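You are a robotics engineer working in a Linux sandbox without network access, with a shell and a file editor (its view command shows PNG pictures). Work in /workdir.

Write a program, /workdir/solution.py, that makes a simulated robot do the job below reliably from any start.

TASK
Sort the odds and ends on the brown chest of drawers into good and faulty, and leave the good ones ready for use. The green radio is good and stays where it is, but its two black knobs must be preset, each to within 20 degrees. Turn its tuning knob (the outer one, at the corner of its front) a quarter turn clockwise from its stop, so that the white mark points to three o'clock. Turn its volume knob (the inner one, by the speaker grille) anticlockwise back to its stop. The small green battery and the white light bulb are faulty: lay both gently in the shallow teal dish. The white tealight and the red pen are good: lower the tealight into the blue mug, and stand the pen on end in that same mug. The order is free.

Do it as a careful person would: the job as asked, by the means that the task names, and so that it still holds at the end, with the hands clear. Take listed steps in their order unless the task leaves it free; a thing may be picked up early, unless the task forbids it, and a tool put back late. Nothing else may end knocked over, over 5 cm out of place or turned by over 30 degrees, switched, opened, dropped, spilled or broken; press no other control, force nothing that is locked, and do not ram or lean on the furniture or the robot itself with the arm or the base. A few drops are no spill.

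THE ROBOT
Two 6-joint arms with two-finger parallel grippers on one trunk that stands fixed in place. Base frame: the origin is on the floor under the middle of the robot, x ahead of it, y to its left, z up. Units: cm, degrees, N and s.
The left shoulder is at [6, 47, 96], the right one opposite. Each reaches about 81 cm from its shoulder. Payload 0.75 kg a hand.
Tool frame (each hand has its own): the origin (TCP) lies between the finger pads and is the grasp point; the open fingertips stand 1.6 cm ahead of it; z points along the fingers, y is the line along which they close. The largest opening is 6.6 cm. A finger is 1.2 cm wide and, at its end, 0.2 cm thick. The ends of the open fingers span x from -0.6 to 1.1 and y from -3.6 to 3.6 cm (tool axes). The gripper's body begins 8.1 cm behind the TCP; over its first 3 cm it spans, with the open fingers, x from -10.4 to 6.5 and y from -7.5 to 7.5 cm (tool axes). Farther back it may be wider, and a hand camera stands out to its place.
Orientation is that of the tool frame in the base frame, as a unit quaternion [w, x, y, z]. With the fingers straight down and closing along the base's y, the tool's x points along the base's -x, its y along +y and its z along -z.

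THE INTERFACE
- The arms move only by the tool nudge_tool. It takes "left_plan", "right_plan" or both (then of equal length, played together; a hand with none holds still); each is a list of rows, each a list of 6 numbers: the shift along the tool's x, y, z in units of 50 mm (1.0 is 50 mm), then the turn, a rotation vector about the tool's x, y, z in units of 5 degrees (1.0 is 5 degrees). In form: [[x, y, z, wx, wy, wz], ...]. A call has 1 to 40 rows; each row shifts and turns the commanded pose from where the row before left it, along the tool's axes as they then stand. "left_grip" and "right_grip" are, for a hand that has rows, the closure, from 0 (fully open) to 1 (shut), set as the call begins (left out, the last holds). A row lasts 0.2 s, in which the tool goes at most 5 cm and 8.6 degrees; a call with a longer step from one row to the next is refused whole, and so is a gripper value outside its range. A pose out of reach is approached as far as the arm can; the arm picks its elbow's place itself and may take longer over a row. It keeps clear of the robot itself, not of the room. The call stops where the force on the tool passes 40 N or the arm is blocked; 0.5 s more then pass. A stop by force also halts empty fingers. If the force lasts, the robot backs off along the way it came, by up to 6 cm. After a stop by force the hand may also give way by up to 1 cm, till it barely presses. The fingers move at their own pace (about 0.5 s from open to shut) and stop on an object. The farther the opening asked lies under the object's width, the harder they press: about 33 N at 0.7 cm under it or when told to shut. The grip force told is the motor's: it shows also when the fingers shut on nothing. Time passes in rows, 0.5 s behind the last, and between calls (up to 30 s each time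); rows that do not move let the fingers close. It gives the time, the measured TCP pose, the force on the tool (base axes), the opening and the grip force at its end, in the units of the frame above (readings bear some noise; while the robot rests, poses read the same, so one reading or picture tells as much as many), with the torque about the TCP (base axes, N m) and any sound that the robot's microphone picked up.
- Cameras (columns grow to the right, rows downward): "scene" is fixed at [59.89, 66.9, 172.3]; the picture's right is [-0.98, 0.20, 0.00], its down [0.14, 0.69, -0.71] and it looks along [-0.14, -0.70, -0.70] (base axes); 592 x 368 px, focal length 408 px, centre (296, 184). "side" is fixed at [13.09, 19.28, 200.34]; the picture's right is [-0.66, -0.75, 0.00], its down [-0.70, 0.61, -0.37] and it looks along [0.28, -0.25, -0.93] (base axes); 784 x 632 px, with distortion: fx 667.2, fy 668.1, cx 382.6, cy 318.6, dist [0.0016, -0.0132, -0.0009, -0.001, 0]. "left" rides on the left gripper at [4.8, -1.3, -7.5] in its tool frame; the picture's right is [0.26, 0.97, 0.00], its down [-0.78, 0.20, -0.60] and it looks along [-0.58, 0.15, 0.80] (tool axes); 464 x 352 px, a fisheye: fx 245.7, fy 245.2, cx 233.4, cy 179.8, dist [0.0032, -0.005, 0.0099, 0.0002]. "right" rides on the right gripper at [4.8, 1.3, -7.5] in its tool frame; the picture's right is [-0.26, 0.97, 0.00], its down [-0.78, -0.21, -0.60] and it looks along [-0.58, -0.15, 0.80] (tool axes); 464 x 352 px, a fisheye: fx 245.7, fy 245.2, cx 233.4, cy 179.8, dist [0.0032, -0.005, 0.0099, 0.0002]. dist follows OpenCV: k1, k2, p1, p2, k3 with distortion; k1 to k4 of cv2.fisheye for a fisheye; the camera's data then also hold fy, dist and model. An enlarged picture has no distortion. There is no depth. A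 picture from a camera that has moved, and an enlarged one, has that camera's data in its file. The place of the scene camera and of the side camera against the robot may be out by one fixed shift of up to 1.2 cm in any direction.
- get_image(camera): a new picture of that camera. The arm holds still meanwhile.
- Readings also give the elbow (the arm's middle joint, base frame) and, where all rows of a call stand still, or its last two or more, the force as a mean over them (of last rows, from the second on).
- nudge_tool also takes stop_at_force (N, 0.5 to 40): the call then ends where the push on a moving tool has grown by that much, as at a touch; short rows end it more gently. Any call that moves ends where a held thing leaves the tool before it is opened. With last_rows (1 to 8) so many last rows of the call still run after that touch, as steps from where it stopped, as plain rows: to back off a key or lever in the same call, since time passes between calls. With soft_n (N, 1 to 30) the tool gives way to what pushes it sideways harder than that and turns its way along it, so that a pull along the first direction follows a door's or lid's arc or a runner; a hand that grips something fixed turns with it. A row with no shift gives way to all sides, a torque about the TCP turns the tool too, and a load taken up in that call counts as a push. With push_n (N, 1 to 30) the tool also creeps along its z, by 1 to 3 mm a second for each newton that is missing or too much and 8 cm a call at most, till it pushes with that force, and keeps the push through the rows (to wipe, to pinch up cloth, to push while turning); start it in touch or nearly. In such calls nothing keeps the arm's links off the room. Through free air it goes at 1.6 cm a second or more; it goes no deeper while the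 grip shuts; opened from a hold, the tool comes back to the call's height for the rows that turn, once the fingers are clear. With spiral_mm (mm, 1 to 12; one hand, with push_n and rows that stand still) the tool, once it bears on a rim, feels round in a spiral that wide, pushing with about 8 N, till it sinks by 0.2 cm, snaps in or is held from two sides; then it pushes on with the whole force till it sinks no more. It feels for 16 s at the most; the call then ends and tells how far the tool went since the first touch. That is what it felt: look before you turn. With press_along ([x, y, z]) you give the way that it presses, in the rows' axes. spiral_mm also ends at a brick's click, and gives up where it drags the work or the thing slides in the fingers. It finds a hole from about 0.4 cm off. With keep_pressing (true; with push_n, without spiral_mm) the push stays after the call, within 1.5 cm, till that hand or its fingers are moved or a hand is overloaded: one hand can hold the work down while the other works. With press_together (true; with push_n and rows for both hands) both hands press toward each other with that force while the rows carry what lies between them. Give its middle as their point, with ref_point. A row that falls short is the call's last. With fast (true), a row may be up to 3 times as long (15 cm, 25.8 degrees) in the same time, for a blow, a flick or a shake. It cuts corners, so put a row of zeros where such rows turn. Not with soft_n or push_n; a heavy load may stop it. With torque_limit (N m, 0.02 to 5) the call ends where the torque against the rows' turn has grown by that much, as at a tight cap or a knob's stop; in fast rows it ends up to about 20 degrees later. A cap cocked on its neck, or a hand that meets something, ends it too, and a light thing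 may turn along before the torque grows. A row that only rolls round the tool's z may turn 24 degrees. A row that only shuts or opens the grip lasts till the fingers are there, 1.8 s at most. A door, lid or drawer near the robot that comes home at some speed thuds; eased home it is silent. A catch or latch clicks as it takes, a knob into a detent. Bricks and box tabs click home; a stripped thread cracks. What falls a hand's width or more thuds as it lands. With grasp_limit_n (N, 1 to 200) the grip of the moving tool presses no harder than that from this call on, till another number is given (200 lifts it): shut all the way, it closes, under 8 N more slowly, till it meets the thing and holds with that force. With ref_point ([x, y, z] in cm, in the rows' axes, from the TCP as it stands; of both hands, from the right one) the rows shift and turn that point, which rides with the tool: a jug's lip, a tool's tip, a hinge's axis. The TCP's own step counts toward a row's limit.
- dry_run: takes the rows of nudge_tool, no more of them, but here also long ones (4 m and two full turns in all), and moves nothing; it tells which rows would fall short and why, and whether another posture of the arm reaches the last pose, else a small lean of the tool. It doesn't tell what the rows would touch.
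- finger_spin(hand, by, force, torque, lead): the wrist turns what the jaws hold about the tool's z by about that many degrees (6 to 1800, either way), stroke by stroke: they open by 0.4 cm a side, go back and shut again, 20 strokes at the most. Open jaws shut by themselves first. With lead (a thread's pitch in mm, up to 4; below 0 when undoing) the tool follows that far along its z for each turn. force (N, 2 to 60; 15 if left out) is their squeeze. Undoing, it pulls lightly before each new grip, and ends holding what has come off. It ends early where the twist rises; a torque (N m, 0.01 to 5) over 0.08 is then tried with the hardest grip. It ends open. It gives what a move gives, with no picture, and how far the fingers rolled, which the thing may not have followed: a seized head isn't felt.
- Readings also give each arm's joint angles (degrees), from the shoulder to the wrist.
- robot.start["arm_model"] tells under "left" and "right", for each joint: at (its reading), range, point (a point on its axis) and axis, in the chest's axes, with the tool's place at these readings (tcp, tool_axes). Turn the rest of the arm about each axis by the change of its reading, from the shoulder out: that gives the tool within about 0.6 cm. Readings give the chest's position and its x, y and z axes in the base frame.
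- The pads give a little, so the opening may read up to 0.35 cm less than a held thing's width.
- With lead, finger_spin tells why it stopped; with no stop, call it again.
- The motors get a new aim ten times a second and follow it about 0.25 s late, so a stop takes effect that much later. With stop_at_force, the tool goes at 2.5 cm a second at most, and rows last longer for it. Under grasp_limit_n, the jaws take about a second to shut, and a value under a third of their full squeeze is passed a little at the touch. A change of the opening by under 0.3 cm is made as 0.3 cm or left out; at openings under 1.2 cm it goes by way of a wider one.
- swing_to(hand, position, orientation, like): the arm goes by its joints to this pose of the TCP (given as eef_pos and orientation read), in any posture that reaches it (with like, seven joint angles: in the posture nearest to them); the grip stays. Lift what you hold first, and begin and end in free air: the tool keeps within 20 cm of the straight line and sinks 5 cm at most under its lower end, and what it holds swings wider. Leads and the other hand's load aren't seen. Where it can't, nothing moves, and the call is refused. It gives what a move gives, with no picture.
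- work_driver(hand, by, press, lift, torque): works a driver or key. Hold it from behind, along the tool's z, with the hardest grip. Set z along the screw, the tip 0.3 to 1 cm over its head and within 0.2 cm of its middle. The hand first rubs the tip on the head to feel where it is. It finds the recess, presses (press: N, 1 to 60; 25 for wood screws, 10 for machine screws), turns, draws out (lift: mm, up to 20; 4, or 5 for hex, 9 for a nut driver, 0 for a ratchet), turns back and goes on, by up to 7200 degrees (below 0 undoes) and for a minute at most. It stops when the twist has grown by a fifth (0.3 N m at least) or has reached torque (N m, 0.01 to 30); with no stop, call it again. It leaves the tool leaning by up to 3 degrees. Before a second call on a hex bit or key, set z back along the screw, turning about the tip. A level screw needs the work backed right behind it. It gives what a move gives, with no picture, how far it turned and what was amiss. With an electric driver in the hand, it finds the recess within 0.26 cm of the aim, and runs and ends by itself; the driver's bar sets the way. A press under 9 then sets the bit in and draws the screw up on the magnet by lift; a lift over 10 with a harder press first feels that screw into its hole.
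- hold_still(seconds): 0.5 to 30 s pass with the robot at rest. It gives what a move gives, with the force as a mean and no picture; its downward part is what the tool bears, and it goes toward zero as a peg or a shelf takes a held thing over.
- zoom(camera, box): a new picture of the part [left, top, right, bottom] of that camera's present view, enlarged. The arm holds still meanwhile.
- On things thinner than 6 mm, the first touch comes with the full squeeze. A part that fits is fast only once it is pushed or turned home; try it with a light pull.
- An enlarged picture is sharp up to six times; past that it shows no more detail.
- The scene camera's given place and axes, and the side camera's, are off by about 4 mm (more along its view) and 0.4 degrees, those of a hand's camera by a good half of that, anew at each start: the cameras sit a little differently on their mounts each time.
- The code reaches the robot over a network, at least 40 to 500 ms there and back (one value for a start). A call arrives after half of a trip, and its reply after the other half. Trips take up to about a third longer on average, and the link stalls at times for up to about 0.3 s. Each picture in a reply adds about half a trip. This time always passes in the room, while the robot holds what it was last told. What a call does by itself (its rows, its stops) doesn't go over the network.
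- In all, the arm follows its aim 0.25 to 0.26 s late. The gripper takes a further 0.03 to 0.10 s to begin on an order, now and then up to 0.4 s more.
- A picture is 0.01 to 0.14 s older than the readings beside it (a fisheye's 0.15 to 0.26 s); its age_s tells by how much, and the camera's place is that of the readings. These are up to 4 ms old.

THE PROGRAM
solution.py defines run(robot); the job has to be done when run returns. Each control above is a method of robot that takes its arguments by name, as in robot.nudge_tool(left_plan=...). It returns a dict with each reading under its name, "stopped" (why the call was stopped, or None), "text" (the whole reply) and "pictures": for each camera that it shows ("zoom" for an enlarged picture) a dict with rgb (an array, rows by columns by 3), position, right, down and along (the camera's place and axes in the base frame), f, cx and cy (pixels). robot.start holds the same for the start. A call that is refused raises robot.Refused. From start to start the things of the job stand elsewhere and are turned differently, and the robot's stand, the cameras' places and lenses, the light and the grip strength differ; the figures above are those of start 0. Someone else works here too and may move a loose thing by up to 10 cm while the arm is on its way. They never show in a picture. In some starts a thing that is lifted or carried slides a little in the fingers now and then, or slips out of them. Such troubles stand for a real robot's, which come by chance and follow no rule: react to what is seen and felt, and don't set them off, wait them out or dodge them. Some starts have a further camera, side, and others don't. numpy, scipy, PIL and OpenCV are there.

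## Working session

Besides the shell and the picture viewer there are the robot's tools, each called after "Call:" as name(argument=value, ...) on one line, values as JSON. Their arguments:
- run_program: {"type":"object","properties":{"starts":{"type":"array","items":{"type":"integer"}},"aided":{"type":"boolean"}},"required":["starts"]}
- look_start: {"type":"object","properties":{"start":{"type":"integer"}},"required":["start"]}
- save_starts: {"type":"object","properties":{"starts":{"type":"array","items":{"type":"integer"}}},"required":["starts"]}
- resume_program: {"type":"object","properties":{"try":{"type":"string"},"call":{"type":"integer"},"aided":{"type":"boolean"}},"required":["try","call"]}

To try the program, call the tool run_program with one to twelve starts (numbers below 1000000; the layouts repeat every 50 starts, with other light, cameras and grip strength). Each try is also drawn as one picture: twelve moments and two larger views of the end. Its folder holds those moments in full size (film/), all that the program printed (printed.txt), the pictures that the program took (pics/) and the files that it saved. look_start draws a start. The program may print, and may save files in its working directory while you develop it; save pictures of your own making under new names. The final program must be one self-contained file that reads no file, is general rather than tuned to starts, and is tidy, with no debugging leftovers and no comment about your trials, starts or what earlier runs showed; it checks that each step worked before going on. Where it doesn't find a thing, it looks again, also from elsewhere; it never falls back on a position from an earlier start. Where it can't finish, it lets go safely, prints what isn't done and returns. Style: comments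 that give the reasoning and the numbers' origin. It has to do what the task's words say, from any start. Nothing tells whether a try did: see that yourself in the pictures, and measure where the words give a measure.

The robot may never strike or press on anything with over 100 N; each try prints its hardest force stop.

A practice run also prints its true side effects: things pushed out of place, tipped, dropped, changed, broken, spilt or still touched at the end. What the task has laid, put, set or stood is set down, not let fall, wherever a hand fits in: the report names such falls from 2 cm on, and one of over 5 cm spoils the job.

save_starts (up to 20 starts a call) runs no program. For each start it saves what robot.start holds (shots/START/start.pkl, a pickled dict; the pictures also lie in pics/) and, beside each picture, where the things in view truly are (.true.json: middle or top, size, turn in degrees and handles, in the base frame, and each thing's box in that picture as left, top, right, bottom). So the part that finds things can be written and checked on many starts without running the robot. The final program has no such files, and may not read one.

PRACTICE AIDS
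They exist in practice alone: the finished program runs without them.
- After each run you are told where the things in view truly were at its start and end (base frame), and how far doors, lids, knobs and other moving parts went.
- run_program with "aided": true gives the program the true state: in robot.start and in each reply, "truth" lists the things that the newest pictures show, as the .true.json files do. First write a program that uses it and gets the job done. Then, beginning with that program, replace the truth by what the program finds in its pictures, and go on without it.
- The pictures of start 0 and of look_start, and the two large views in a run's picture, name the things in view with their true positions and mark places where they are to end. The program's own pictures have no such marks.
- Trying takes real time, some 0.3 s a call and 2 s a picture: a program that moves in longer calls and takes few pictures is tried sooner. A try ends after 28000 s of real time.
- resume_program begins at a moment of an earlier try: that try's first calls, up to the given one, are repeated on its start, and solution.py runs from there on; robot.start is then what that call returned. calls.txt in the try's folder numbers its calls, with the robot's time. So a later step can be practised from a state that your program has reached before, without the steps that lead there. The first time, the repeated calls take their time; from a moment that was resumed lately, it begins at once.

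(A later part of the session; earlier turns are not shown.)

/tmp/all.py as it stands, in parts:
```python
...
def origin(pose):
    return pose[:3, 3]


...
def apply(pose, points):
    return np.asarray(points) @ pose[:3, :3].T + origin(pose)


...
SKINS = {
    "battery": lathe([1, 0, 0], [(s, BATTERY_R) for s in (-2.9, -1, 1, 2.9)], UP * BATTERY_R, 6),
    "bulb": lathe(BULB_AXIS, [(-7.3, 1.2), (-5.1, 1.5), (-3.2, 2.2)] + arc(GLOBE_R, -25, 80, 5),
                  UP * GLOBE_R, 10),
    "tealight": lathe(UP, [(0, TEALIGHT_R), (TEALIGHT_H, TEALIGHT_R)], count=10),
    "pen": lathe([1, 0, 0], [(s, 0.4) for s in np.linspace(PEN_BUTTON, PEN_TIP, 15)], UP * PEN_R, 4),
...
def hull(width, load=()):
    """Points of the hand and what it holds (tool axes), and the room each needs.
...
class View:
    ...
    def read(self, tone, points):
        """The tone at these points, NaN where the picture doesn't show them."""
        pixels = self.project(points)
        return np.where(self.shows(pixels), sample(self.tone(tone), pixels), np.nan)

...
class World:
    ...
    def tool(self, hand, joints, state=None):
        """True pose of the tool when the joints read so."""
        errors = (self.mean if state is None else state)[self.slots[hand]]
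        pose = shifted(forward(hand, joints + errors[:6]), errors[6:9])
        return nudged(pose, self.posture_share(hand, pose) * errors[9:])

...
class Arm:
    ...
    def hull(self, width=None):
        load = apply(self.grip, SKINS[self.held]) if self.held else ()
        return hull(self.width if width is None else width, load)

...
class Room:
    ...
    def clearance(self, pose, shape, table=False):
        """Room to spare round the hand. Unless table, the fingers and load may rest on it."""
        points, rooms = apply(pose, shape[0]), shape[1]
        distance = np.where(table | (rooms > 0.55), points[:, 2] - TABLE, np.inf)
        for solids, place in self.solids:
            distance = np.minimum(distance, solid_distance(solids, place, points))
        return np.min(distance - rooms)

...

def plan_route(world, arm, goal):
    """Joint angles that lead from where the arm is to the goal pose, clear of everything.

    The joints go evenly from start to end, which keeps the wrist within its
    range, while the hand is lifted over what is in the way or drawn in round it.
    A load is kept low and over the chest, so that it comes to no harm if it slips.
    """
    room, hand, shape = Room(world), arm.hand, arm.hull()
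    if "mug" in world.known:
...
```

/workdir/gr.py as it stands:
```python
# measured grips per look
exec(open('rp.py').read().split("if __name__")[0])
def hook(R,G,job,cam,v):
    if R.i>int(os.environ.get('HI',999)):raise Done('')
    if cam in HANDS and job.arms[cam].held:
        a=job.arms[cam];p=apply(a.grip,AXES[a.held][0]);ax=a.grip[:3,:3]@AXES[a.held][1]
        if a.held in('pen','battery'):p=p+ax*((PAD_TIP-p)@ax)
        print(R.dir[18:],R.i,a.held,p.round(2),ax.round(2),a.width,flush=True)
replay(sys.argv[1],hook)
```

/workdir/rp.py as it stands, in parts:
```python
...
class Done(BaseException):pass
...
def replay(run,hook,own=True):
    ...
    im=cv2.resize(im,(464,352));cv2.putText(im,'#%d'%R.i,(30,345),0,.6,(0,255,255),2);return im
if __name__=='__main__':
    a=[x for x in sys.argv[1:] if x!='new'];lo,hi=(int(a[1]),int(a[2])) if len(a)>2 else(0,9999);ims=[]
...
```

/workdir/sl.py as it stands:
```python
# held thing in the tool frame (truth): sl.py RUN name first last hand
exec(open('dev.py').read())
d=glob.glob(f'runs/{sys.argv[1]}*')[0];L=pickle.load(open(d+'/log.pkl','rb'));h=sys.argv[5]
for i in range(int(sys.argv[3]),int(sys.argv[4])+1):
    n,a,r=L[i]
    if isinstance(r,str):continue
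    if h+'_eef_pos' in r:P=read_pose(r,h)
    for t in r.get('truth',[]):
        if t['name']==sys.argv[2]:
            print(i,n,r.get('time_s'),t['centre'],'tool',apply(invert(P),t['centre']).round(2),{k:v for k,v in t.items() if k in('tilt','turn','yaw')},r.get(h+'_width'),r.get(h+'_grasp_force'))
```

View /workdir/v/o0.png

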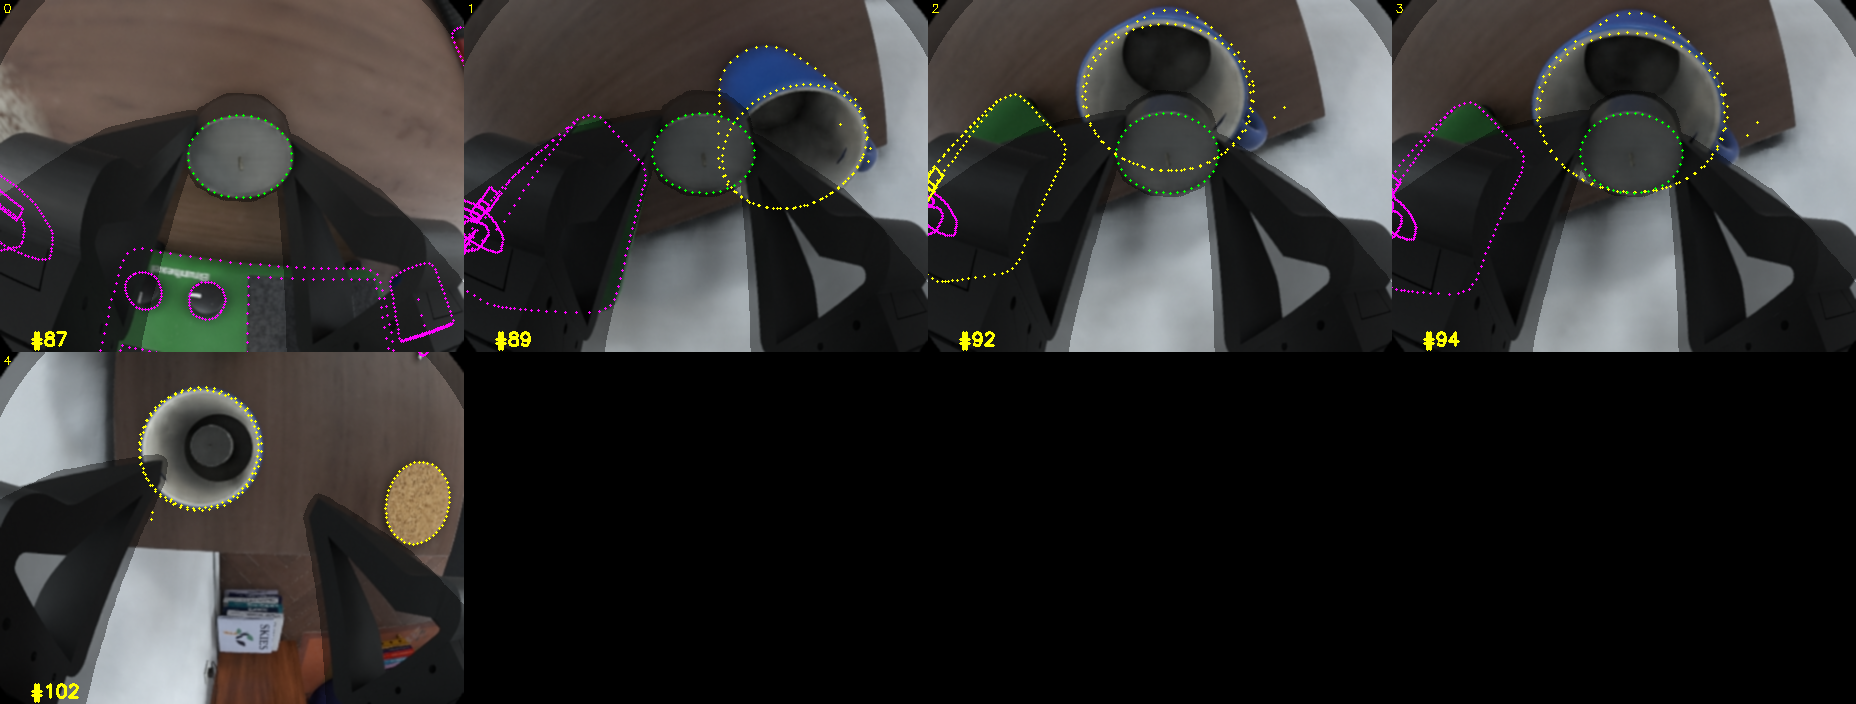

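```bash
cd /workdir && cat > rt.py <<'E'
# planned routes with a load: rt.py RUN first last
exec(open('rp.py').read().split("if __name__")[0])
lo,hi=int(sys.argv[2]),int(sys.argv[3]);done=[]
def hook(R,G,job,cam,v):
    if R.i>hi:raise Done('')
    if done:return
    done.append(1);pr=G['plan_route']
    if 'znoside' in os.environ.get('H',''):job.fixed=['scene']
    def route(w,arm,goal):
        p=pr(w,arm,goal)
        if arm.held and R.i>=lo:
            print('route after',R.i,arm.held,len(p));room=G['Room'](w)
            for k,j in enumerate(p[:int(os.environ.get('N',22))]):
                P=w.tool(arm.hand,j);S=apply(P@arm.grip,SKINS[arm.held]);low=S[S[:,2].argmin()]
                print(' ',k,origin(P).round(1),'low',low.round(1),'clear %.1f'%room.clearance(P,arm.hull(),True),j.round(1))
        return p
    G['plan_route']=route
replay(sys.argv[1],hook)
E
python3 rt.py 025_start79 89 91; N=17 python3 rt.py 025_start78 166 168;  python3 sl.py 025_start78 pen 164 168 left | cut -c1-130; H=znoside N=15 python3 rt.py 020_start414 178 180
```

```text
route after 89 tealight 10
  0 [56.2 29.  98.1] low [57.3 27.6 96.2] clear 0.7 [-17.8  34.2  54.3  -6.6  86.2  23.7]
  1 [52.4 30.6 97.1] low [53.9 30.2 95. ] clear 1.5 [-17.4  29.   65.   -6.7  86.6  24.1]
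  2 [49.4 32.  96.3] low [50.8 31.6 94.1] clear 3.4 [-16.8  25.5  72.5  -6.9  87.1  24.7]
  3 [47.5 33.1 95.5] low [48.7 32.7 93.3] clear 4.3 [-16.1  23.7  77.   -7.1  87.7  25.4]
  4 [47.9 33.5 96.6] low [49.1 33.1 94.4] clear 4.9 [-15.4  23.1  76.   -7.3  88.4  26.1]
  5 [49.5 33.6 97.6] low [50.9 33.2 95.4] clear 4.4 [-14.6  24.3  71.8  -7.5  89.   26.9]
  6 [52.3 33.3 98.6] low [53.8 32.9 96.5] clear 2.1 [-13.9  27.7  64.3  -7.7  89.6  27.6]
  7 [56.3 32.8 99.7] low [58.  32.3 97.8] clear 2.2 [-13.4  33.2  53.1  -7.8  90.1  28.2]
  8 [59.9 32.2 98.8] low [58.1 31.5 97. ] clear 0.8 [-13.   40.6  41.9  -7.9  90.5  28.6]
  9 [59.9 32.2 98.8] low [58.1 31.5 97. ] clear 0.8 [-13.   40.6  41.9  -7.9  90.5  28.6]

route after 166 pen 30
  0 [32.8 22.  89.8] low [38.5 12.6 88.1] clear 1.9 [-35.6  -2.5 130.5 -25.   30.6  41.1]
  1 [32.9 21.8 90. ] low [38.3 12.2 88.2] clear 2.1 [-35.9  -2.3 129.6 -23.9  31.6  42.2]
  2 [33.  21.6 90.3] low [38.  11.8 88.4] clear 2.3 [-36.2  -2.1 128.5 -22.7  32.8  43.5]
  3 [33.1 21.4 90.6] low [37.6 11.4 88.5] clear 2.4 [-36.5  -1.9 127.3 -21.3  34.2  44.9]
  4 [33.3 21.1 90.9] low [37.3 11.  88.7] clear 2.6 [-36.9  -1.6 126.  -19.7  35.6  46.6]
  5 [33.4 20.9 91.3] low [36.9 10.6 88.9] clear 2.8 [-37.3  -1.3 124.5 -18.   37.3  48.4]
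  6 [33.7 20.7 91.7] low [36.5 10.2 89. ] clear 2.9 [-37.7  -1.  122.9 -16.2  39.   50.3]
  7 [33.9 20.5 92.2] low [36.1  9.9 89.2] clear 3.1 [-38.2  -0.7 121.2 -14.2  40.9  52.4]
  8 [33.7 20.7 91.5] low [35.2 10.2 87.9] clear 1.8 [-38.7   0.7 120.4 -12.1  43.   54.6]
  9 [34.  20.6 92. ] low [34.8 10.1 88.1] clear 2.0 [-39.2   1.  118.5  -9.9  45.1  56.9]
  10 [34.3 20.4 92.6] low [34.5 10.1 88.3] clear 2.2 [-39.7   1.3 116.5  -7.6  47.3  59.3]
  11 [34.7 20.3 93.3] low [34.3 10.2 88.5] clear 2.4 [-40.3   1.7 114.5  -5.2  49.6  61.8]
  12 [35.1 20.3 93.9] low [34.1 10.4 88.7] clear 2.6 [-40.9   2.  112.5  -2.8  51.9  64.4]
  13 [35.6 20.2 94.7] low [34.  10.8 89. ] clear 2.9 [-41.5   2.4 110.4  -0.4  54.3  67. ]
  14 [35.6 20.7 94.3] low [33.4 11.7 88. ] clear 1.9 [-42.1   3.4 109.4   2.1  56.6  69.6]
  15 [36.  20.7 95.2] low [33.4 12.2 88.4] clear 2.3 [-42.6   3.7 107.4   4.6  59.   72.2]
  16 [36.5 20.8 96. ] low [33.5 12.8 88.8] clear 2.7 [-43.2   4.  105.3   7.1  61.4  74.8]
Trouble: the pen slipped out of the hand.

164 nudge_tool 408.7 [35.2, 18.1, 86.5] tool [-3.27 -0.6   3.26] {'yaw': -60.0, 'tilt': 0} 1.09 33.0
165 nudge_tool 410.9 [34.7, 18.4, 88.5] tool [-3.4  -0.49  3.23] {'yaw': -60.0, 'tilt': 1} 1.09 32.9
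166 get_image None [34.7, 18.4, 88.5] tool [-3.4  -0.49  3.23] {'yaw': -60.0, 'tilt': 1} None None
167 nudge_tool 415.9 [34.2, 17.9, 86.6] tool [-2.35 -1.09  7.37] {'yaw': -89.0, 'tilt': 36} 0.0 24.1
168 nudge_tool 417.4 [34.2, 17.9, 86.6] tool [-2.34 -1.09  7.37] {'yaw': -89.0, 'tilt': 36} 0.0 24.5
route after 178 pen 31
  0 [38.4  8.  90. ] low [36.8  5.5 88.4] clear 2.3 [-58.6  42.8  58.5  19.6  91.2  57.6]
  1 [38.4  8.6 89.5] low [36.8  6.  87.9] clear 1.8 [-58.3  42.7  60.   19.8  91.1  55.1]
  2 [38.5  8.9 90. ] low [37.2  6.2 88.3] clear 2.2 [-58.1  41.9  60.5  20.1  91.   52.1]
  3 [38.5  9.6 89.6] low [37.3  6.8 87.9] clear 1.8 [-57.8  41.6  62.1  20.3  90.8  48.8]
  4 [38.7  9.9 90.2] low [37.7  7.  88.5] clear 2.4 [-57.5  40.6  62.8  20.6  90.6  45.1]
  5 [38.7 10.7 89.9] low [38.   7.8 88.2] clear 2.1 [-57.2  40.1  64.5  21.   90.4  41.1]
  6 [38.7 11.5 89.7] low [38.2  8.5 87.9] clear 1.8 [-56.8  39.5  66.3  21.3  90.2  36.7]
  7 [38.7 12.3 89.5] low [38.5  9.3 87.8] clear 1.7 [-56.4  38.9  68.1  21.7  89.9  32. ]
  8 [38.9 12.8 90.2] low [39.   9.8 88.5] clear 2.4 [-56.   37.5  69.2  22.1  89.7  27. ]
  9 [38.9 13.7 90.1] low [39.3 10.7 88.4] clear 2.3 [-55.5  36.7  71.2  22.6  89.4  21.7]
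  10 [38.9 14.7 90. ] low [39.6 11.7 88.4] clear 2.2 [-55.   35.9  73.2  23.   89.1  16.2]
  11 [38.8 15.7 90. ] low [39.9 12.8 88.4] clear 2.0 [-54.6  35.   75.2  23.5  88.9  10.6]
  12 [38.8 16.7 89.9] low [40.2 13.9 88.4] clear 1.8 [-54.1  34.   77.4  24.   88.6   4.7]
  13 [38.9 17.3 90.7] low [34.6 27.5 88.9] clear 2.3 [-53.6  32.3  78.8  24.5  88.3  -1.2]
  14 [39.1 18.  91.4] low [34.  27.8 89.1] clear 2.7 [-53.1  30.6  80.2  25.   88.   -7.2]
Trouble: the pen slipped out of the hand.
```

```bash
cd /workdir && HI=142 python3 gr.py 025_start75 | grep -v -E "battery|bulb"; python3 sl.py 025_start75 tealight 86 141 left | grep get_image | cut -c1-110; python3 sl.py 025_start75 pen 221 238 left | cut -c1-120; python3 rp.py 025_start75 88 141
```

```text
start75 88 tealight [-0.06  0.01  0.56] [-0.14  0.   -0.99] 3.68
start75 90 tealight [-0.06  0.01  0.56] [-0.14  0.   -0.99] 3.68
start75 93 tealight [ 0.46 -0.05  0.49] [ 0.04 -0.01 -1.  ] 3.68
Trouble: the mug or the tealight has moved.
start75 96 tealight [ 0.44 -0.08  0.5 ] [ 0.06 -0.02 -1.  ] 3.68
start75 97 tealight [ 0.42 -0.1   0.54] [ 0.07 -0.02 -1.  ] 3.68
start75 99 tealight [-0.01 -0.04  0.5 ] [-0.14 -0.01 -0.99] 3.68
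start75 101 tealight [ 0.18 -0.03  0.8 ] [-0.15 -0.   -0.99] 3.68
start75 119 tealight [ 0.35 -0.    1.04] [-0.16  0.   -0.99] 3.68
start75 121 tealight [ 0.35 -0.    1.04] [-0.16  0.   -0.99] 3.68
start75 124 tealight [ 0.35 -0.    1.04] [-0.16  0.   -0.99] 3.68
start75 126 tealight [ 0.78 -0.05  0.76] [ 0.08 -0.01 -1.  ] 3.68
Trouble: the mug or the tealight has moved.
start75 129 tealight [ 0.78 -0.05  0.76] [ 0.08 -0.01 -1.  ] 3.68
start75 131 tealight [ 0.45 -0.03  1.05] [-0.17 -0.   -0.99] 3.68
start75 133 tealight [ 0.45 -0.02  1.08] [-0.16 -0.   -0.99] 3.68
start75 136 tealight [ 0.45 -0.02  1.08] [-0.16  0.   -0.99] 3.68
start75 138 tealight [ 0.45 -0.02  1.07] [-0.16  0.   -0.99] 3.68

88 get_image None [35.0, -3.1, 88.9] tool [-0.21 -0.06  1.14] {'yaw': 116.0, 'tilt': 0} None None
90 get_image None [58.4, 25.4, 96.9] tool [-0.1  -0.19  0.94] {'yaw': 175.0, 'tilt': 2} None None
93 get_image None [58.6, 25.6, 98.2] tool [-0.2  -0.19  0.66] {'yaw': 176.0, 'tilt': 2} None None
96 get_image None [58.5, 25.5, 98.4] tool [-0.12 -0.19  0.95] {'yaw': 176.0, 'tilt': 2} None None
97 get_image None [58.5, 25.5, 98.4] tool [-0.12 -0.19  0.95] {'yaw': 176.0, 'tilt': 2} None None
99 get_image None [33.0, -3.9, 89.1] tool [ 0.33 -0.17  1.16] {'yaw': -95.0, 'tilt': 13} None None
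101 get_image None [33.1, -0.5, 88.5] tool [ 0.4  -0.26  1.51] {'yaw': -94.0, 'tilt': 1} None None
110 get_image None [33.0, 0.0, 86.8] tool [0.41 0.72 8.18] {'yaw': -95.0, 'tilt': 0} None None
113 get_image None [33.0, 0.0, 86.8] tool [0.36 0.12 3.66] {'yaw': -95.0, 'tilt': 0} None None
119 get_image None [32.7, -0.1, 88.8] tool [0.34 0.15 1.65] {'yaw': -95.0, 'tilt': 0} None None
121 get_image None [58.6, 25.4, 97.7] tool [ 0.23 -0.18  1.4 ] {'yaw': -5.0, 'tilt': 2} None None
124 get_image None [58.4, 25.6, 97.8] tool [ 0.31 -0.18  1.44] {'yaw': -6.0, 'tilt': 2} None None
126 get_image None [58.5, 25.5, 95.7] tool [ 0.32 -0.17  1.39] {'yaw': -6.0, 'tilt': 3} None None
129 get_image None [58.4, 25.4, 98.2] tool [ 0.3  -0.18  1.42] {'yaw': -6.0, 'tilt': 3} None None
131 get_image None [52.0, 19.4, 97.0] tool [ 0.58 -0.    1.75] {'yaw': 145.0, 'tilt': 13} None None
133 get_image None [58.6, 25.5, 97.6] tool [ 0.32 -0.18  1.61] {'yaw': 24.0, 'tilt': 0} None None
136 get_image None [58.8, 25.7, 97.5] tool [ 0.28 -0.2   1.65] {'yaw': 24.0, 'tilt': 0} None None
138 get_image None [58.8, 25.9, 95.6] tool [ 0.27 -0.2   1.62] {'yaw': 24.0, 'tilt': 0} None None
221 nudge_tool 490.9 [42.1, 7.6, 86.5] tool [-3.72 -0.27  3.4 ] {'yaw': 129.0, 'tilt': 3} 0.81 33.1
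222 nudge_tool 493.1 [42.1, 7.7, 89.1] tool [-3.67 -0.21  3.33] {'yaw': 129.0, 'tilt': 2} 0.81 33.4
223 get_image None [42.1, 7.6, 89.1] tool [-3.74 -0.27  3.37] {'yaw': 129.0, 'tilt': 2} None None
224 nudge_tool 501.6 [41.4, 25.3, 104.1] tool [-4.49  0.8   3.66] {'yaw': -170.0, 'tilt': 90} 0.81 32.5
225 get_image None [41.4, 25.3, 104.2] tool [-4.4   0.8   3.62] {'yaw': -171.0, 'tilt': 90} None None
226 nudge_tool 508.0 [55.5, 25.4, 103.8] tool [-4.34  0.74  3.86] {'yaw': -149.0, 'tilt': 90} 0.78 32.9
227 nudge_tool 509.1 [55.5, 25.4, 104.0] tool [-4.34  0.76  3.88] {'yaw': -160.0, 'tilt': 90} 0.78 33.1
228 get_image None [55.5, 25.4, 104.0] tool [-4.34  0.76  3.88] {'yaw': -160.0, 'tilt': 90} None None
229 get_image None [55.5, 25.4, 104.0] tool [-4.34  0.76  3.88] {'yaw': -161.0, 'tilt': 90} None None
230 get_image None [55.5, 25.4, 104.0] tool [-4.34  0.76  3.88] {'yaw': -161.0, 'tilt': 90} None None
231 nudge_tool 514.7 [55.6, 25.5, 95.6] tool [-4.42  1.01  3.81] {'yaw': -160.0, 'tilt': 90} 0.78 32.9
232 nudge_tool 516.0 [55.8, 25.6, 96.2] tool [-4.35  0.93  3.83] {'yaw': -164.0, 'tilt': 90} 0.78 32.4
233 get_image None [55.8, 25.6, 96.2] tool [-4.35  0.93  3.83] {'yaw': -164.0, 'tilt': 90} None None
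234 get_image None [55.8, 25.6, 96.2] tool [-4.35  0.93  3.83] {'yaw': -165.0, 'tilt': 90} None None
235 get_image None [55.8, 25.6, 96.3] tool [-4.25  0.93  3.79] {'yaw': -165.0, 'tilt': 90} None None
236 nudge_tool 519.7 [55.9, 25.6, 94.3] tool [-4.46  0.99  3.92] {'yaw': -158.0, 'tilt': 90} 0.78 33.1
237 nudge_tool 521.3 [55.8, 25.6, 93.8] tool [-4.45  1.03  3.84] {'yaw': -161.0, 'tilt': 90} 0.78 32.8
238 nudge_tool 524.1 [56.0, 25.6, 93.7] tool [-4.38  1.18  3.82] {'yaw': -175.0, 'tilt': 91} 0.78 32.9
88 le dish 0.2 0.2 | pen -0.1 0.3 
90 le mug -0.0 0.5 
93 le mug 0.0 0.5 
Trouble: the mug or the tealight has moved.
96 le mug 0.0 0.5 
97 le mug 0.0 0.5 
99 le coas -0.0 0.4 
101 le coas 0.0 0.4 
110 le pen -0.1 0.2 | teal 0.1 0.3 
113 le teal 0.1 0.3 
119 le  
121 le mug -0.0 0.4 
124 le mug -0.0 0.5 
126 le mug 0.0 0.5 
Trouble: the mug or the tealight has moved.
129 le mug 0.0 0.5 
131 le coas -0.1 0.4 | mug -0.0 0.4 | pen -0.1 0.3 
133 le mug -0.0 0.4 
136 le mug -0.0 0.4 
138 le mug -0.0 0.4 
```

View /workdir/v/o0.png

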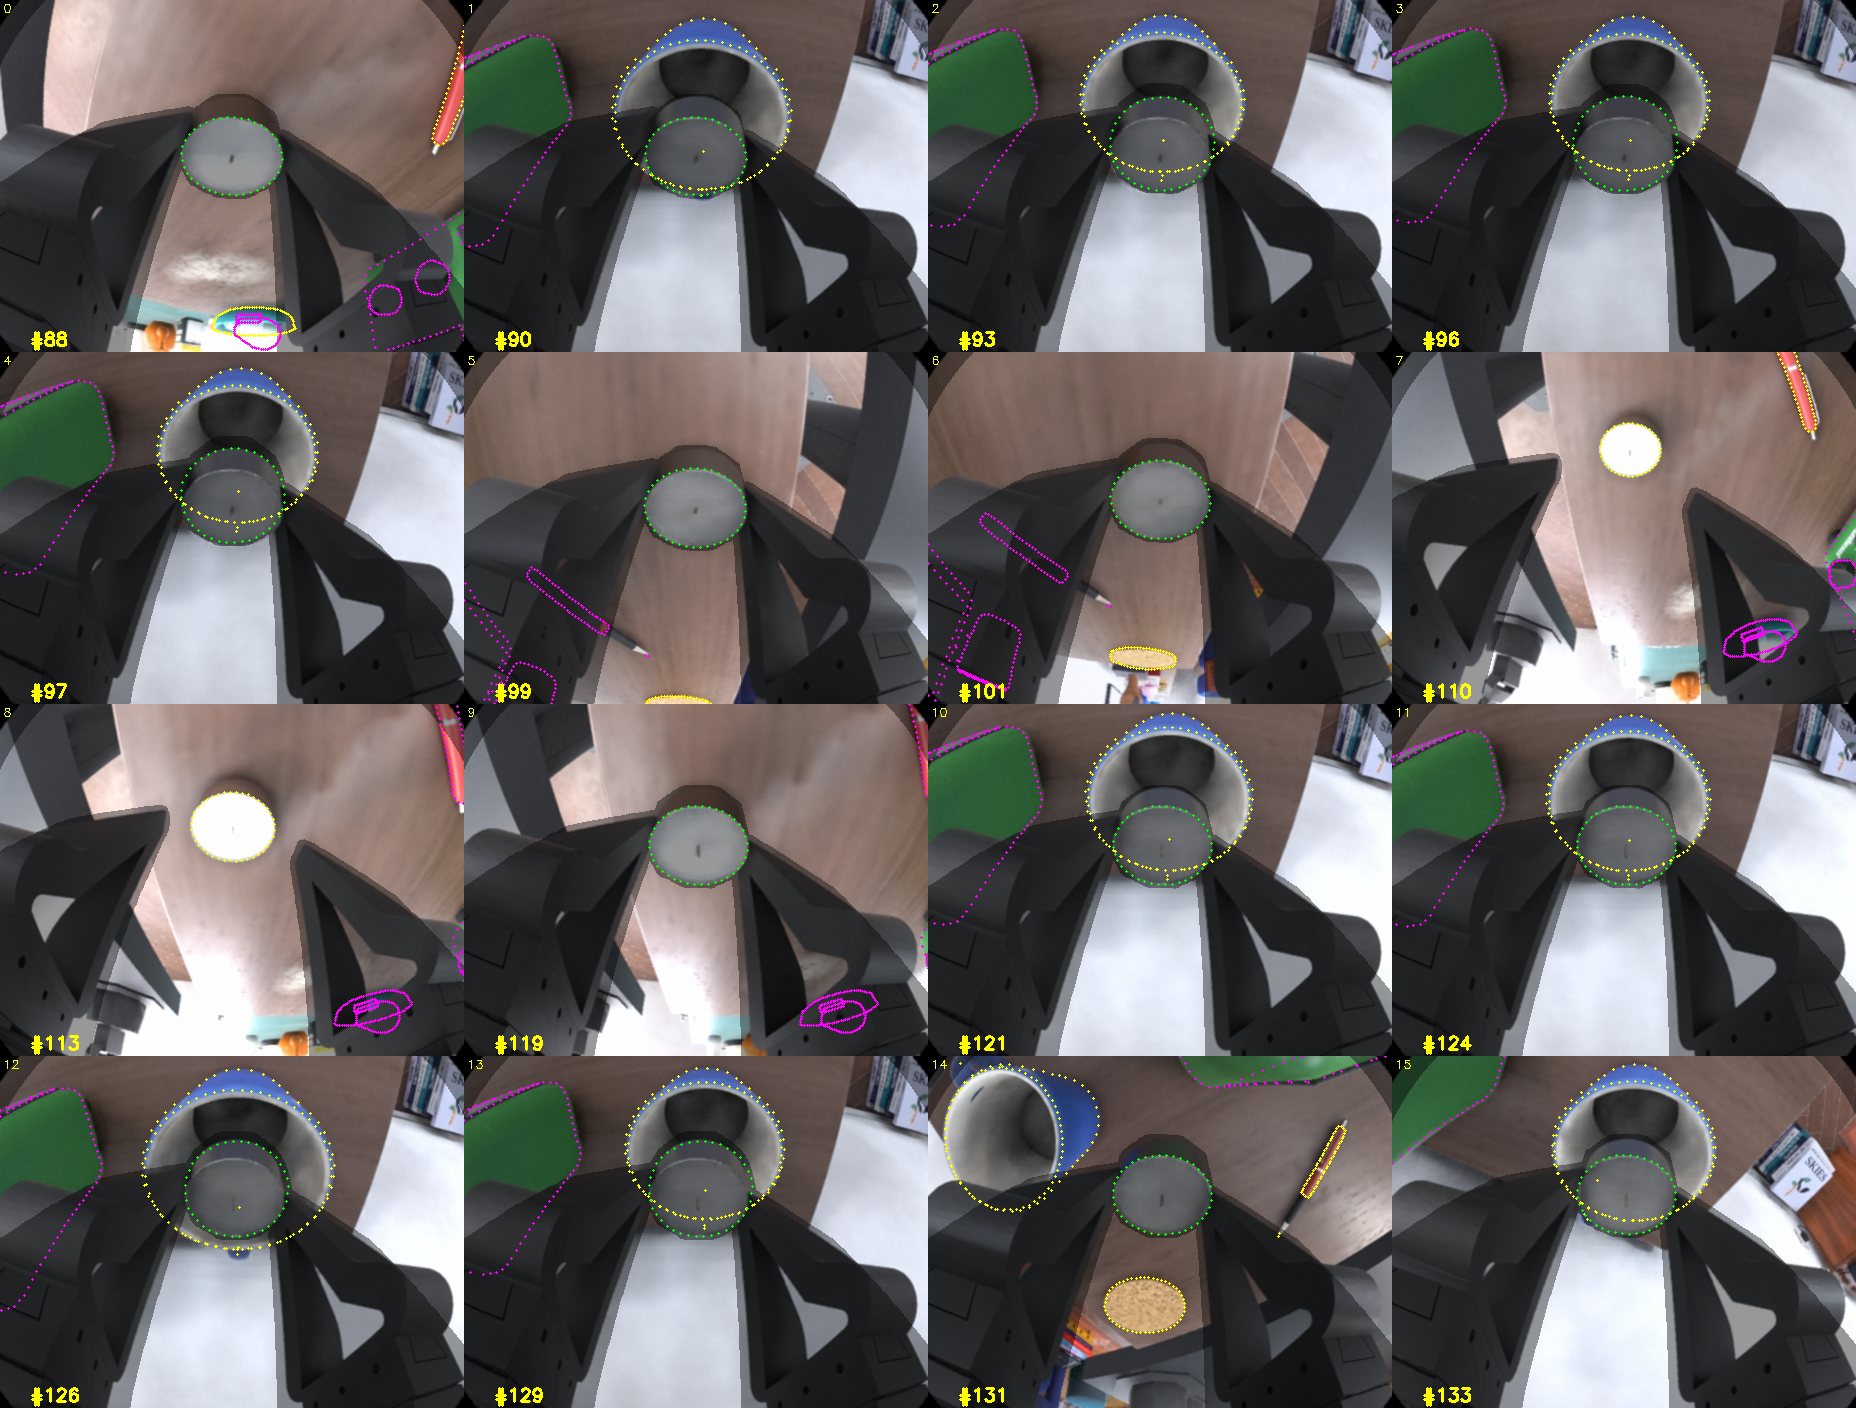

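```bash
cd /workdir; ls; cat mk.sh; wc -l src/*.py
```

```text
__pycache__
base0.py
dbg1.py
dbg2.py
dbg3.py
dbg4.py
dev.py
dump.py
e2.py
e2b.py
e3.py
fin.py
final_v11.py
fit0.py
ft.py
fz.py
gr.py
hv.py
kin0.py
kin1.py
kn.py
lagfit.py
mg.py
mk.sh
mont.py
mover.py
mv.py
ph.py
ph2.py
ph3.py
pics
pnp.py
poseerr.pkl
rc.py
rel.py
rk.py
rp.py
rs.py
rt.py
runs
shots
sl.py
solution.py
src
src_v10
src_v11
src_v12
src_v8
src_v9
start0
sub.py
t1.py
t2.py
t3.py
t4.py
t5.py
t6.py
tp1.py
tp2.py
tr.py
tune.py
tunef.py
tv1.py
tv2.py
tv3.py
tv4.py
tv5.py
tv6.py
tv7.py
tv8.py
util.py
v
van.py
zdev.py
zdrop.py
znoside.py
zres.py
#!/bin/bash
cd /workdir; cat src/*.py > solution.py; [ "$1" = final ] || cat zdev.py >> solution.py; python3 -m py_compile solution.py && wc -l solution.py
  123 src/a_head.py
   98 src/b_things.py
  111 src/c_kin.py
  228 src/d_view.py
  308 src/e_world.py
  198 src/f_arm.py
  346 src/g_plan.py
  375 src/h_job.py
 1787 total
```

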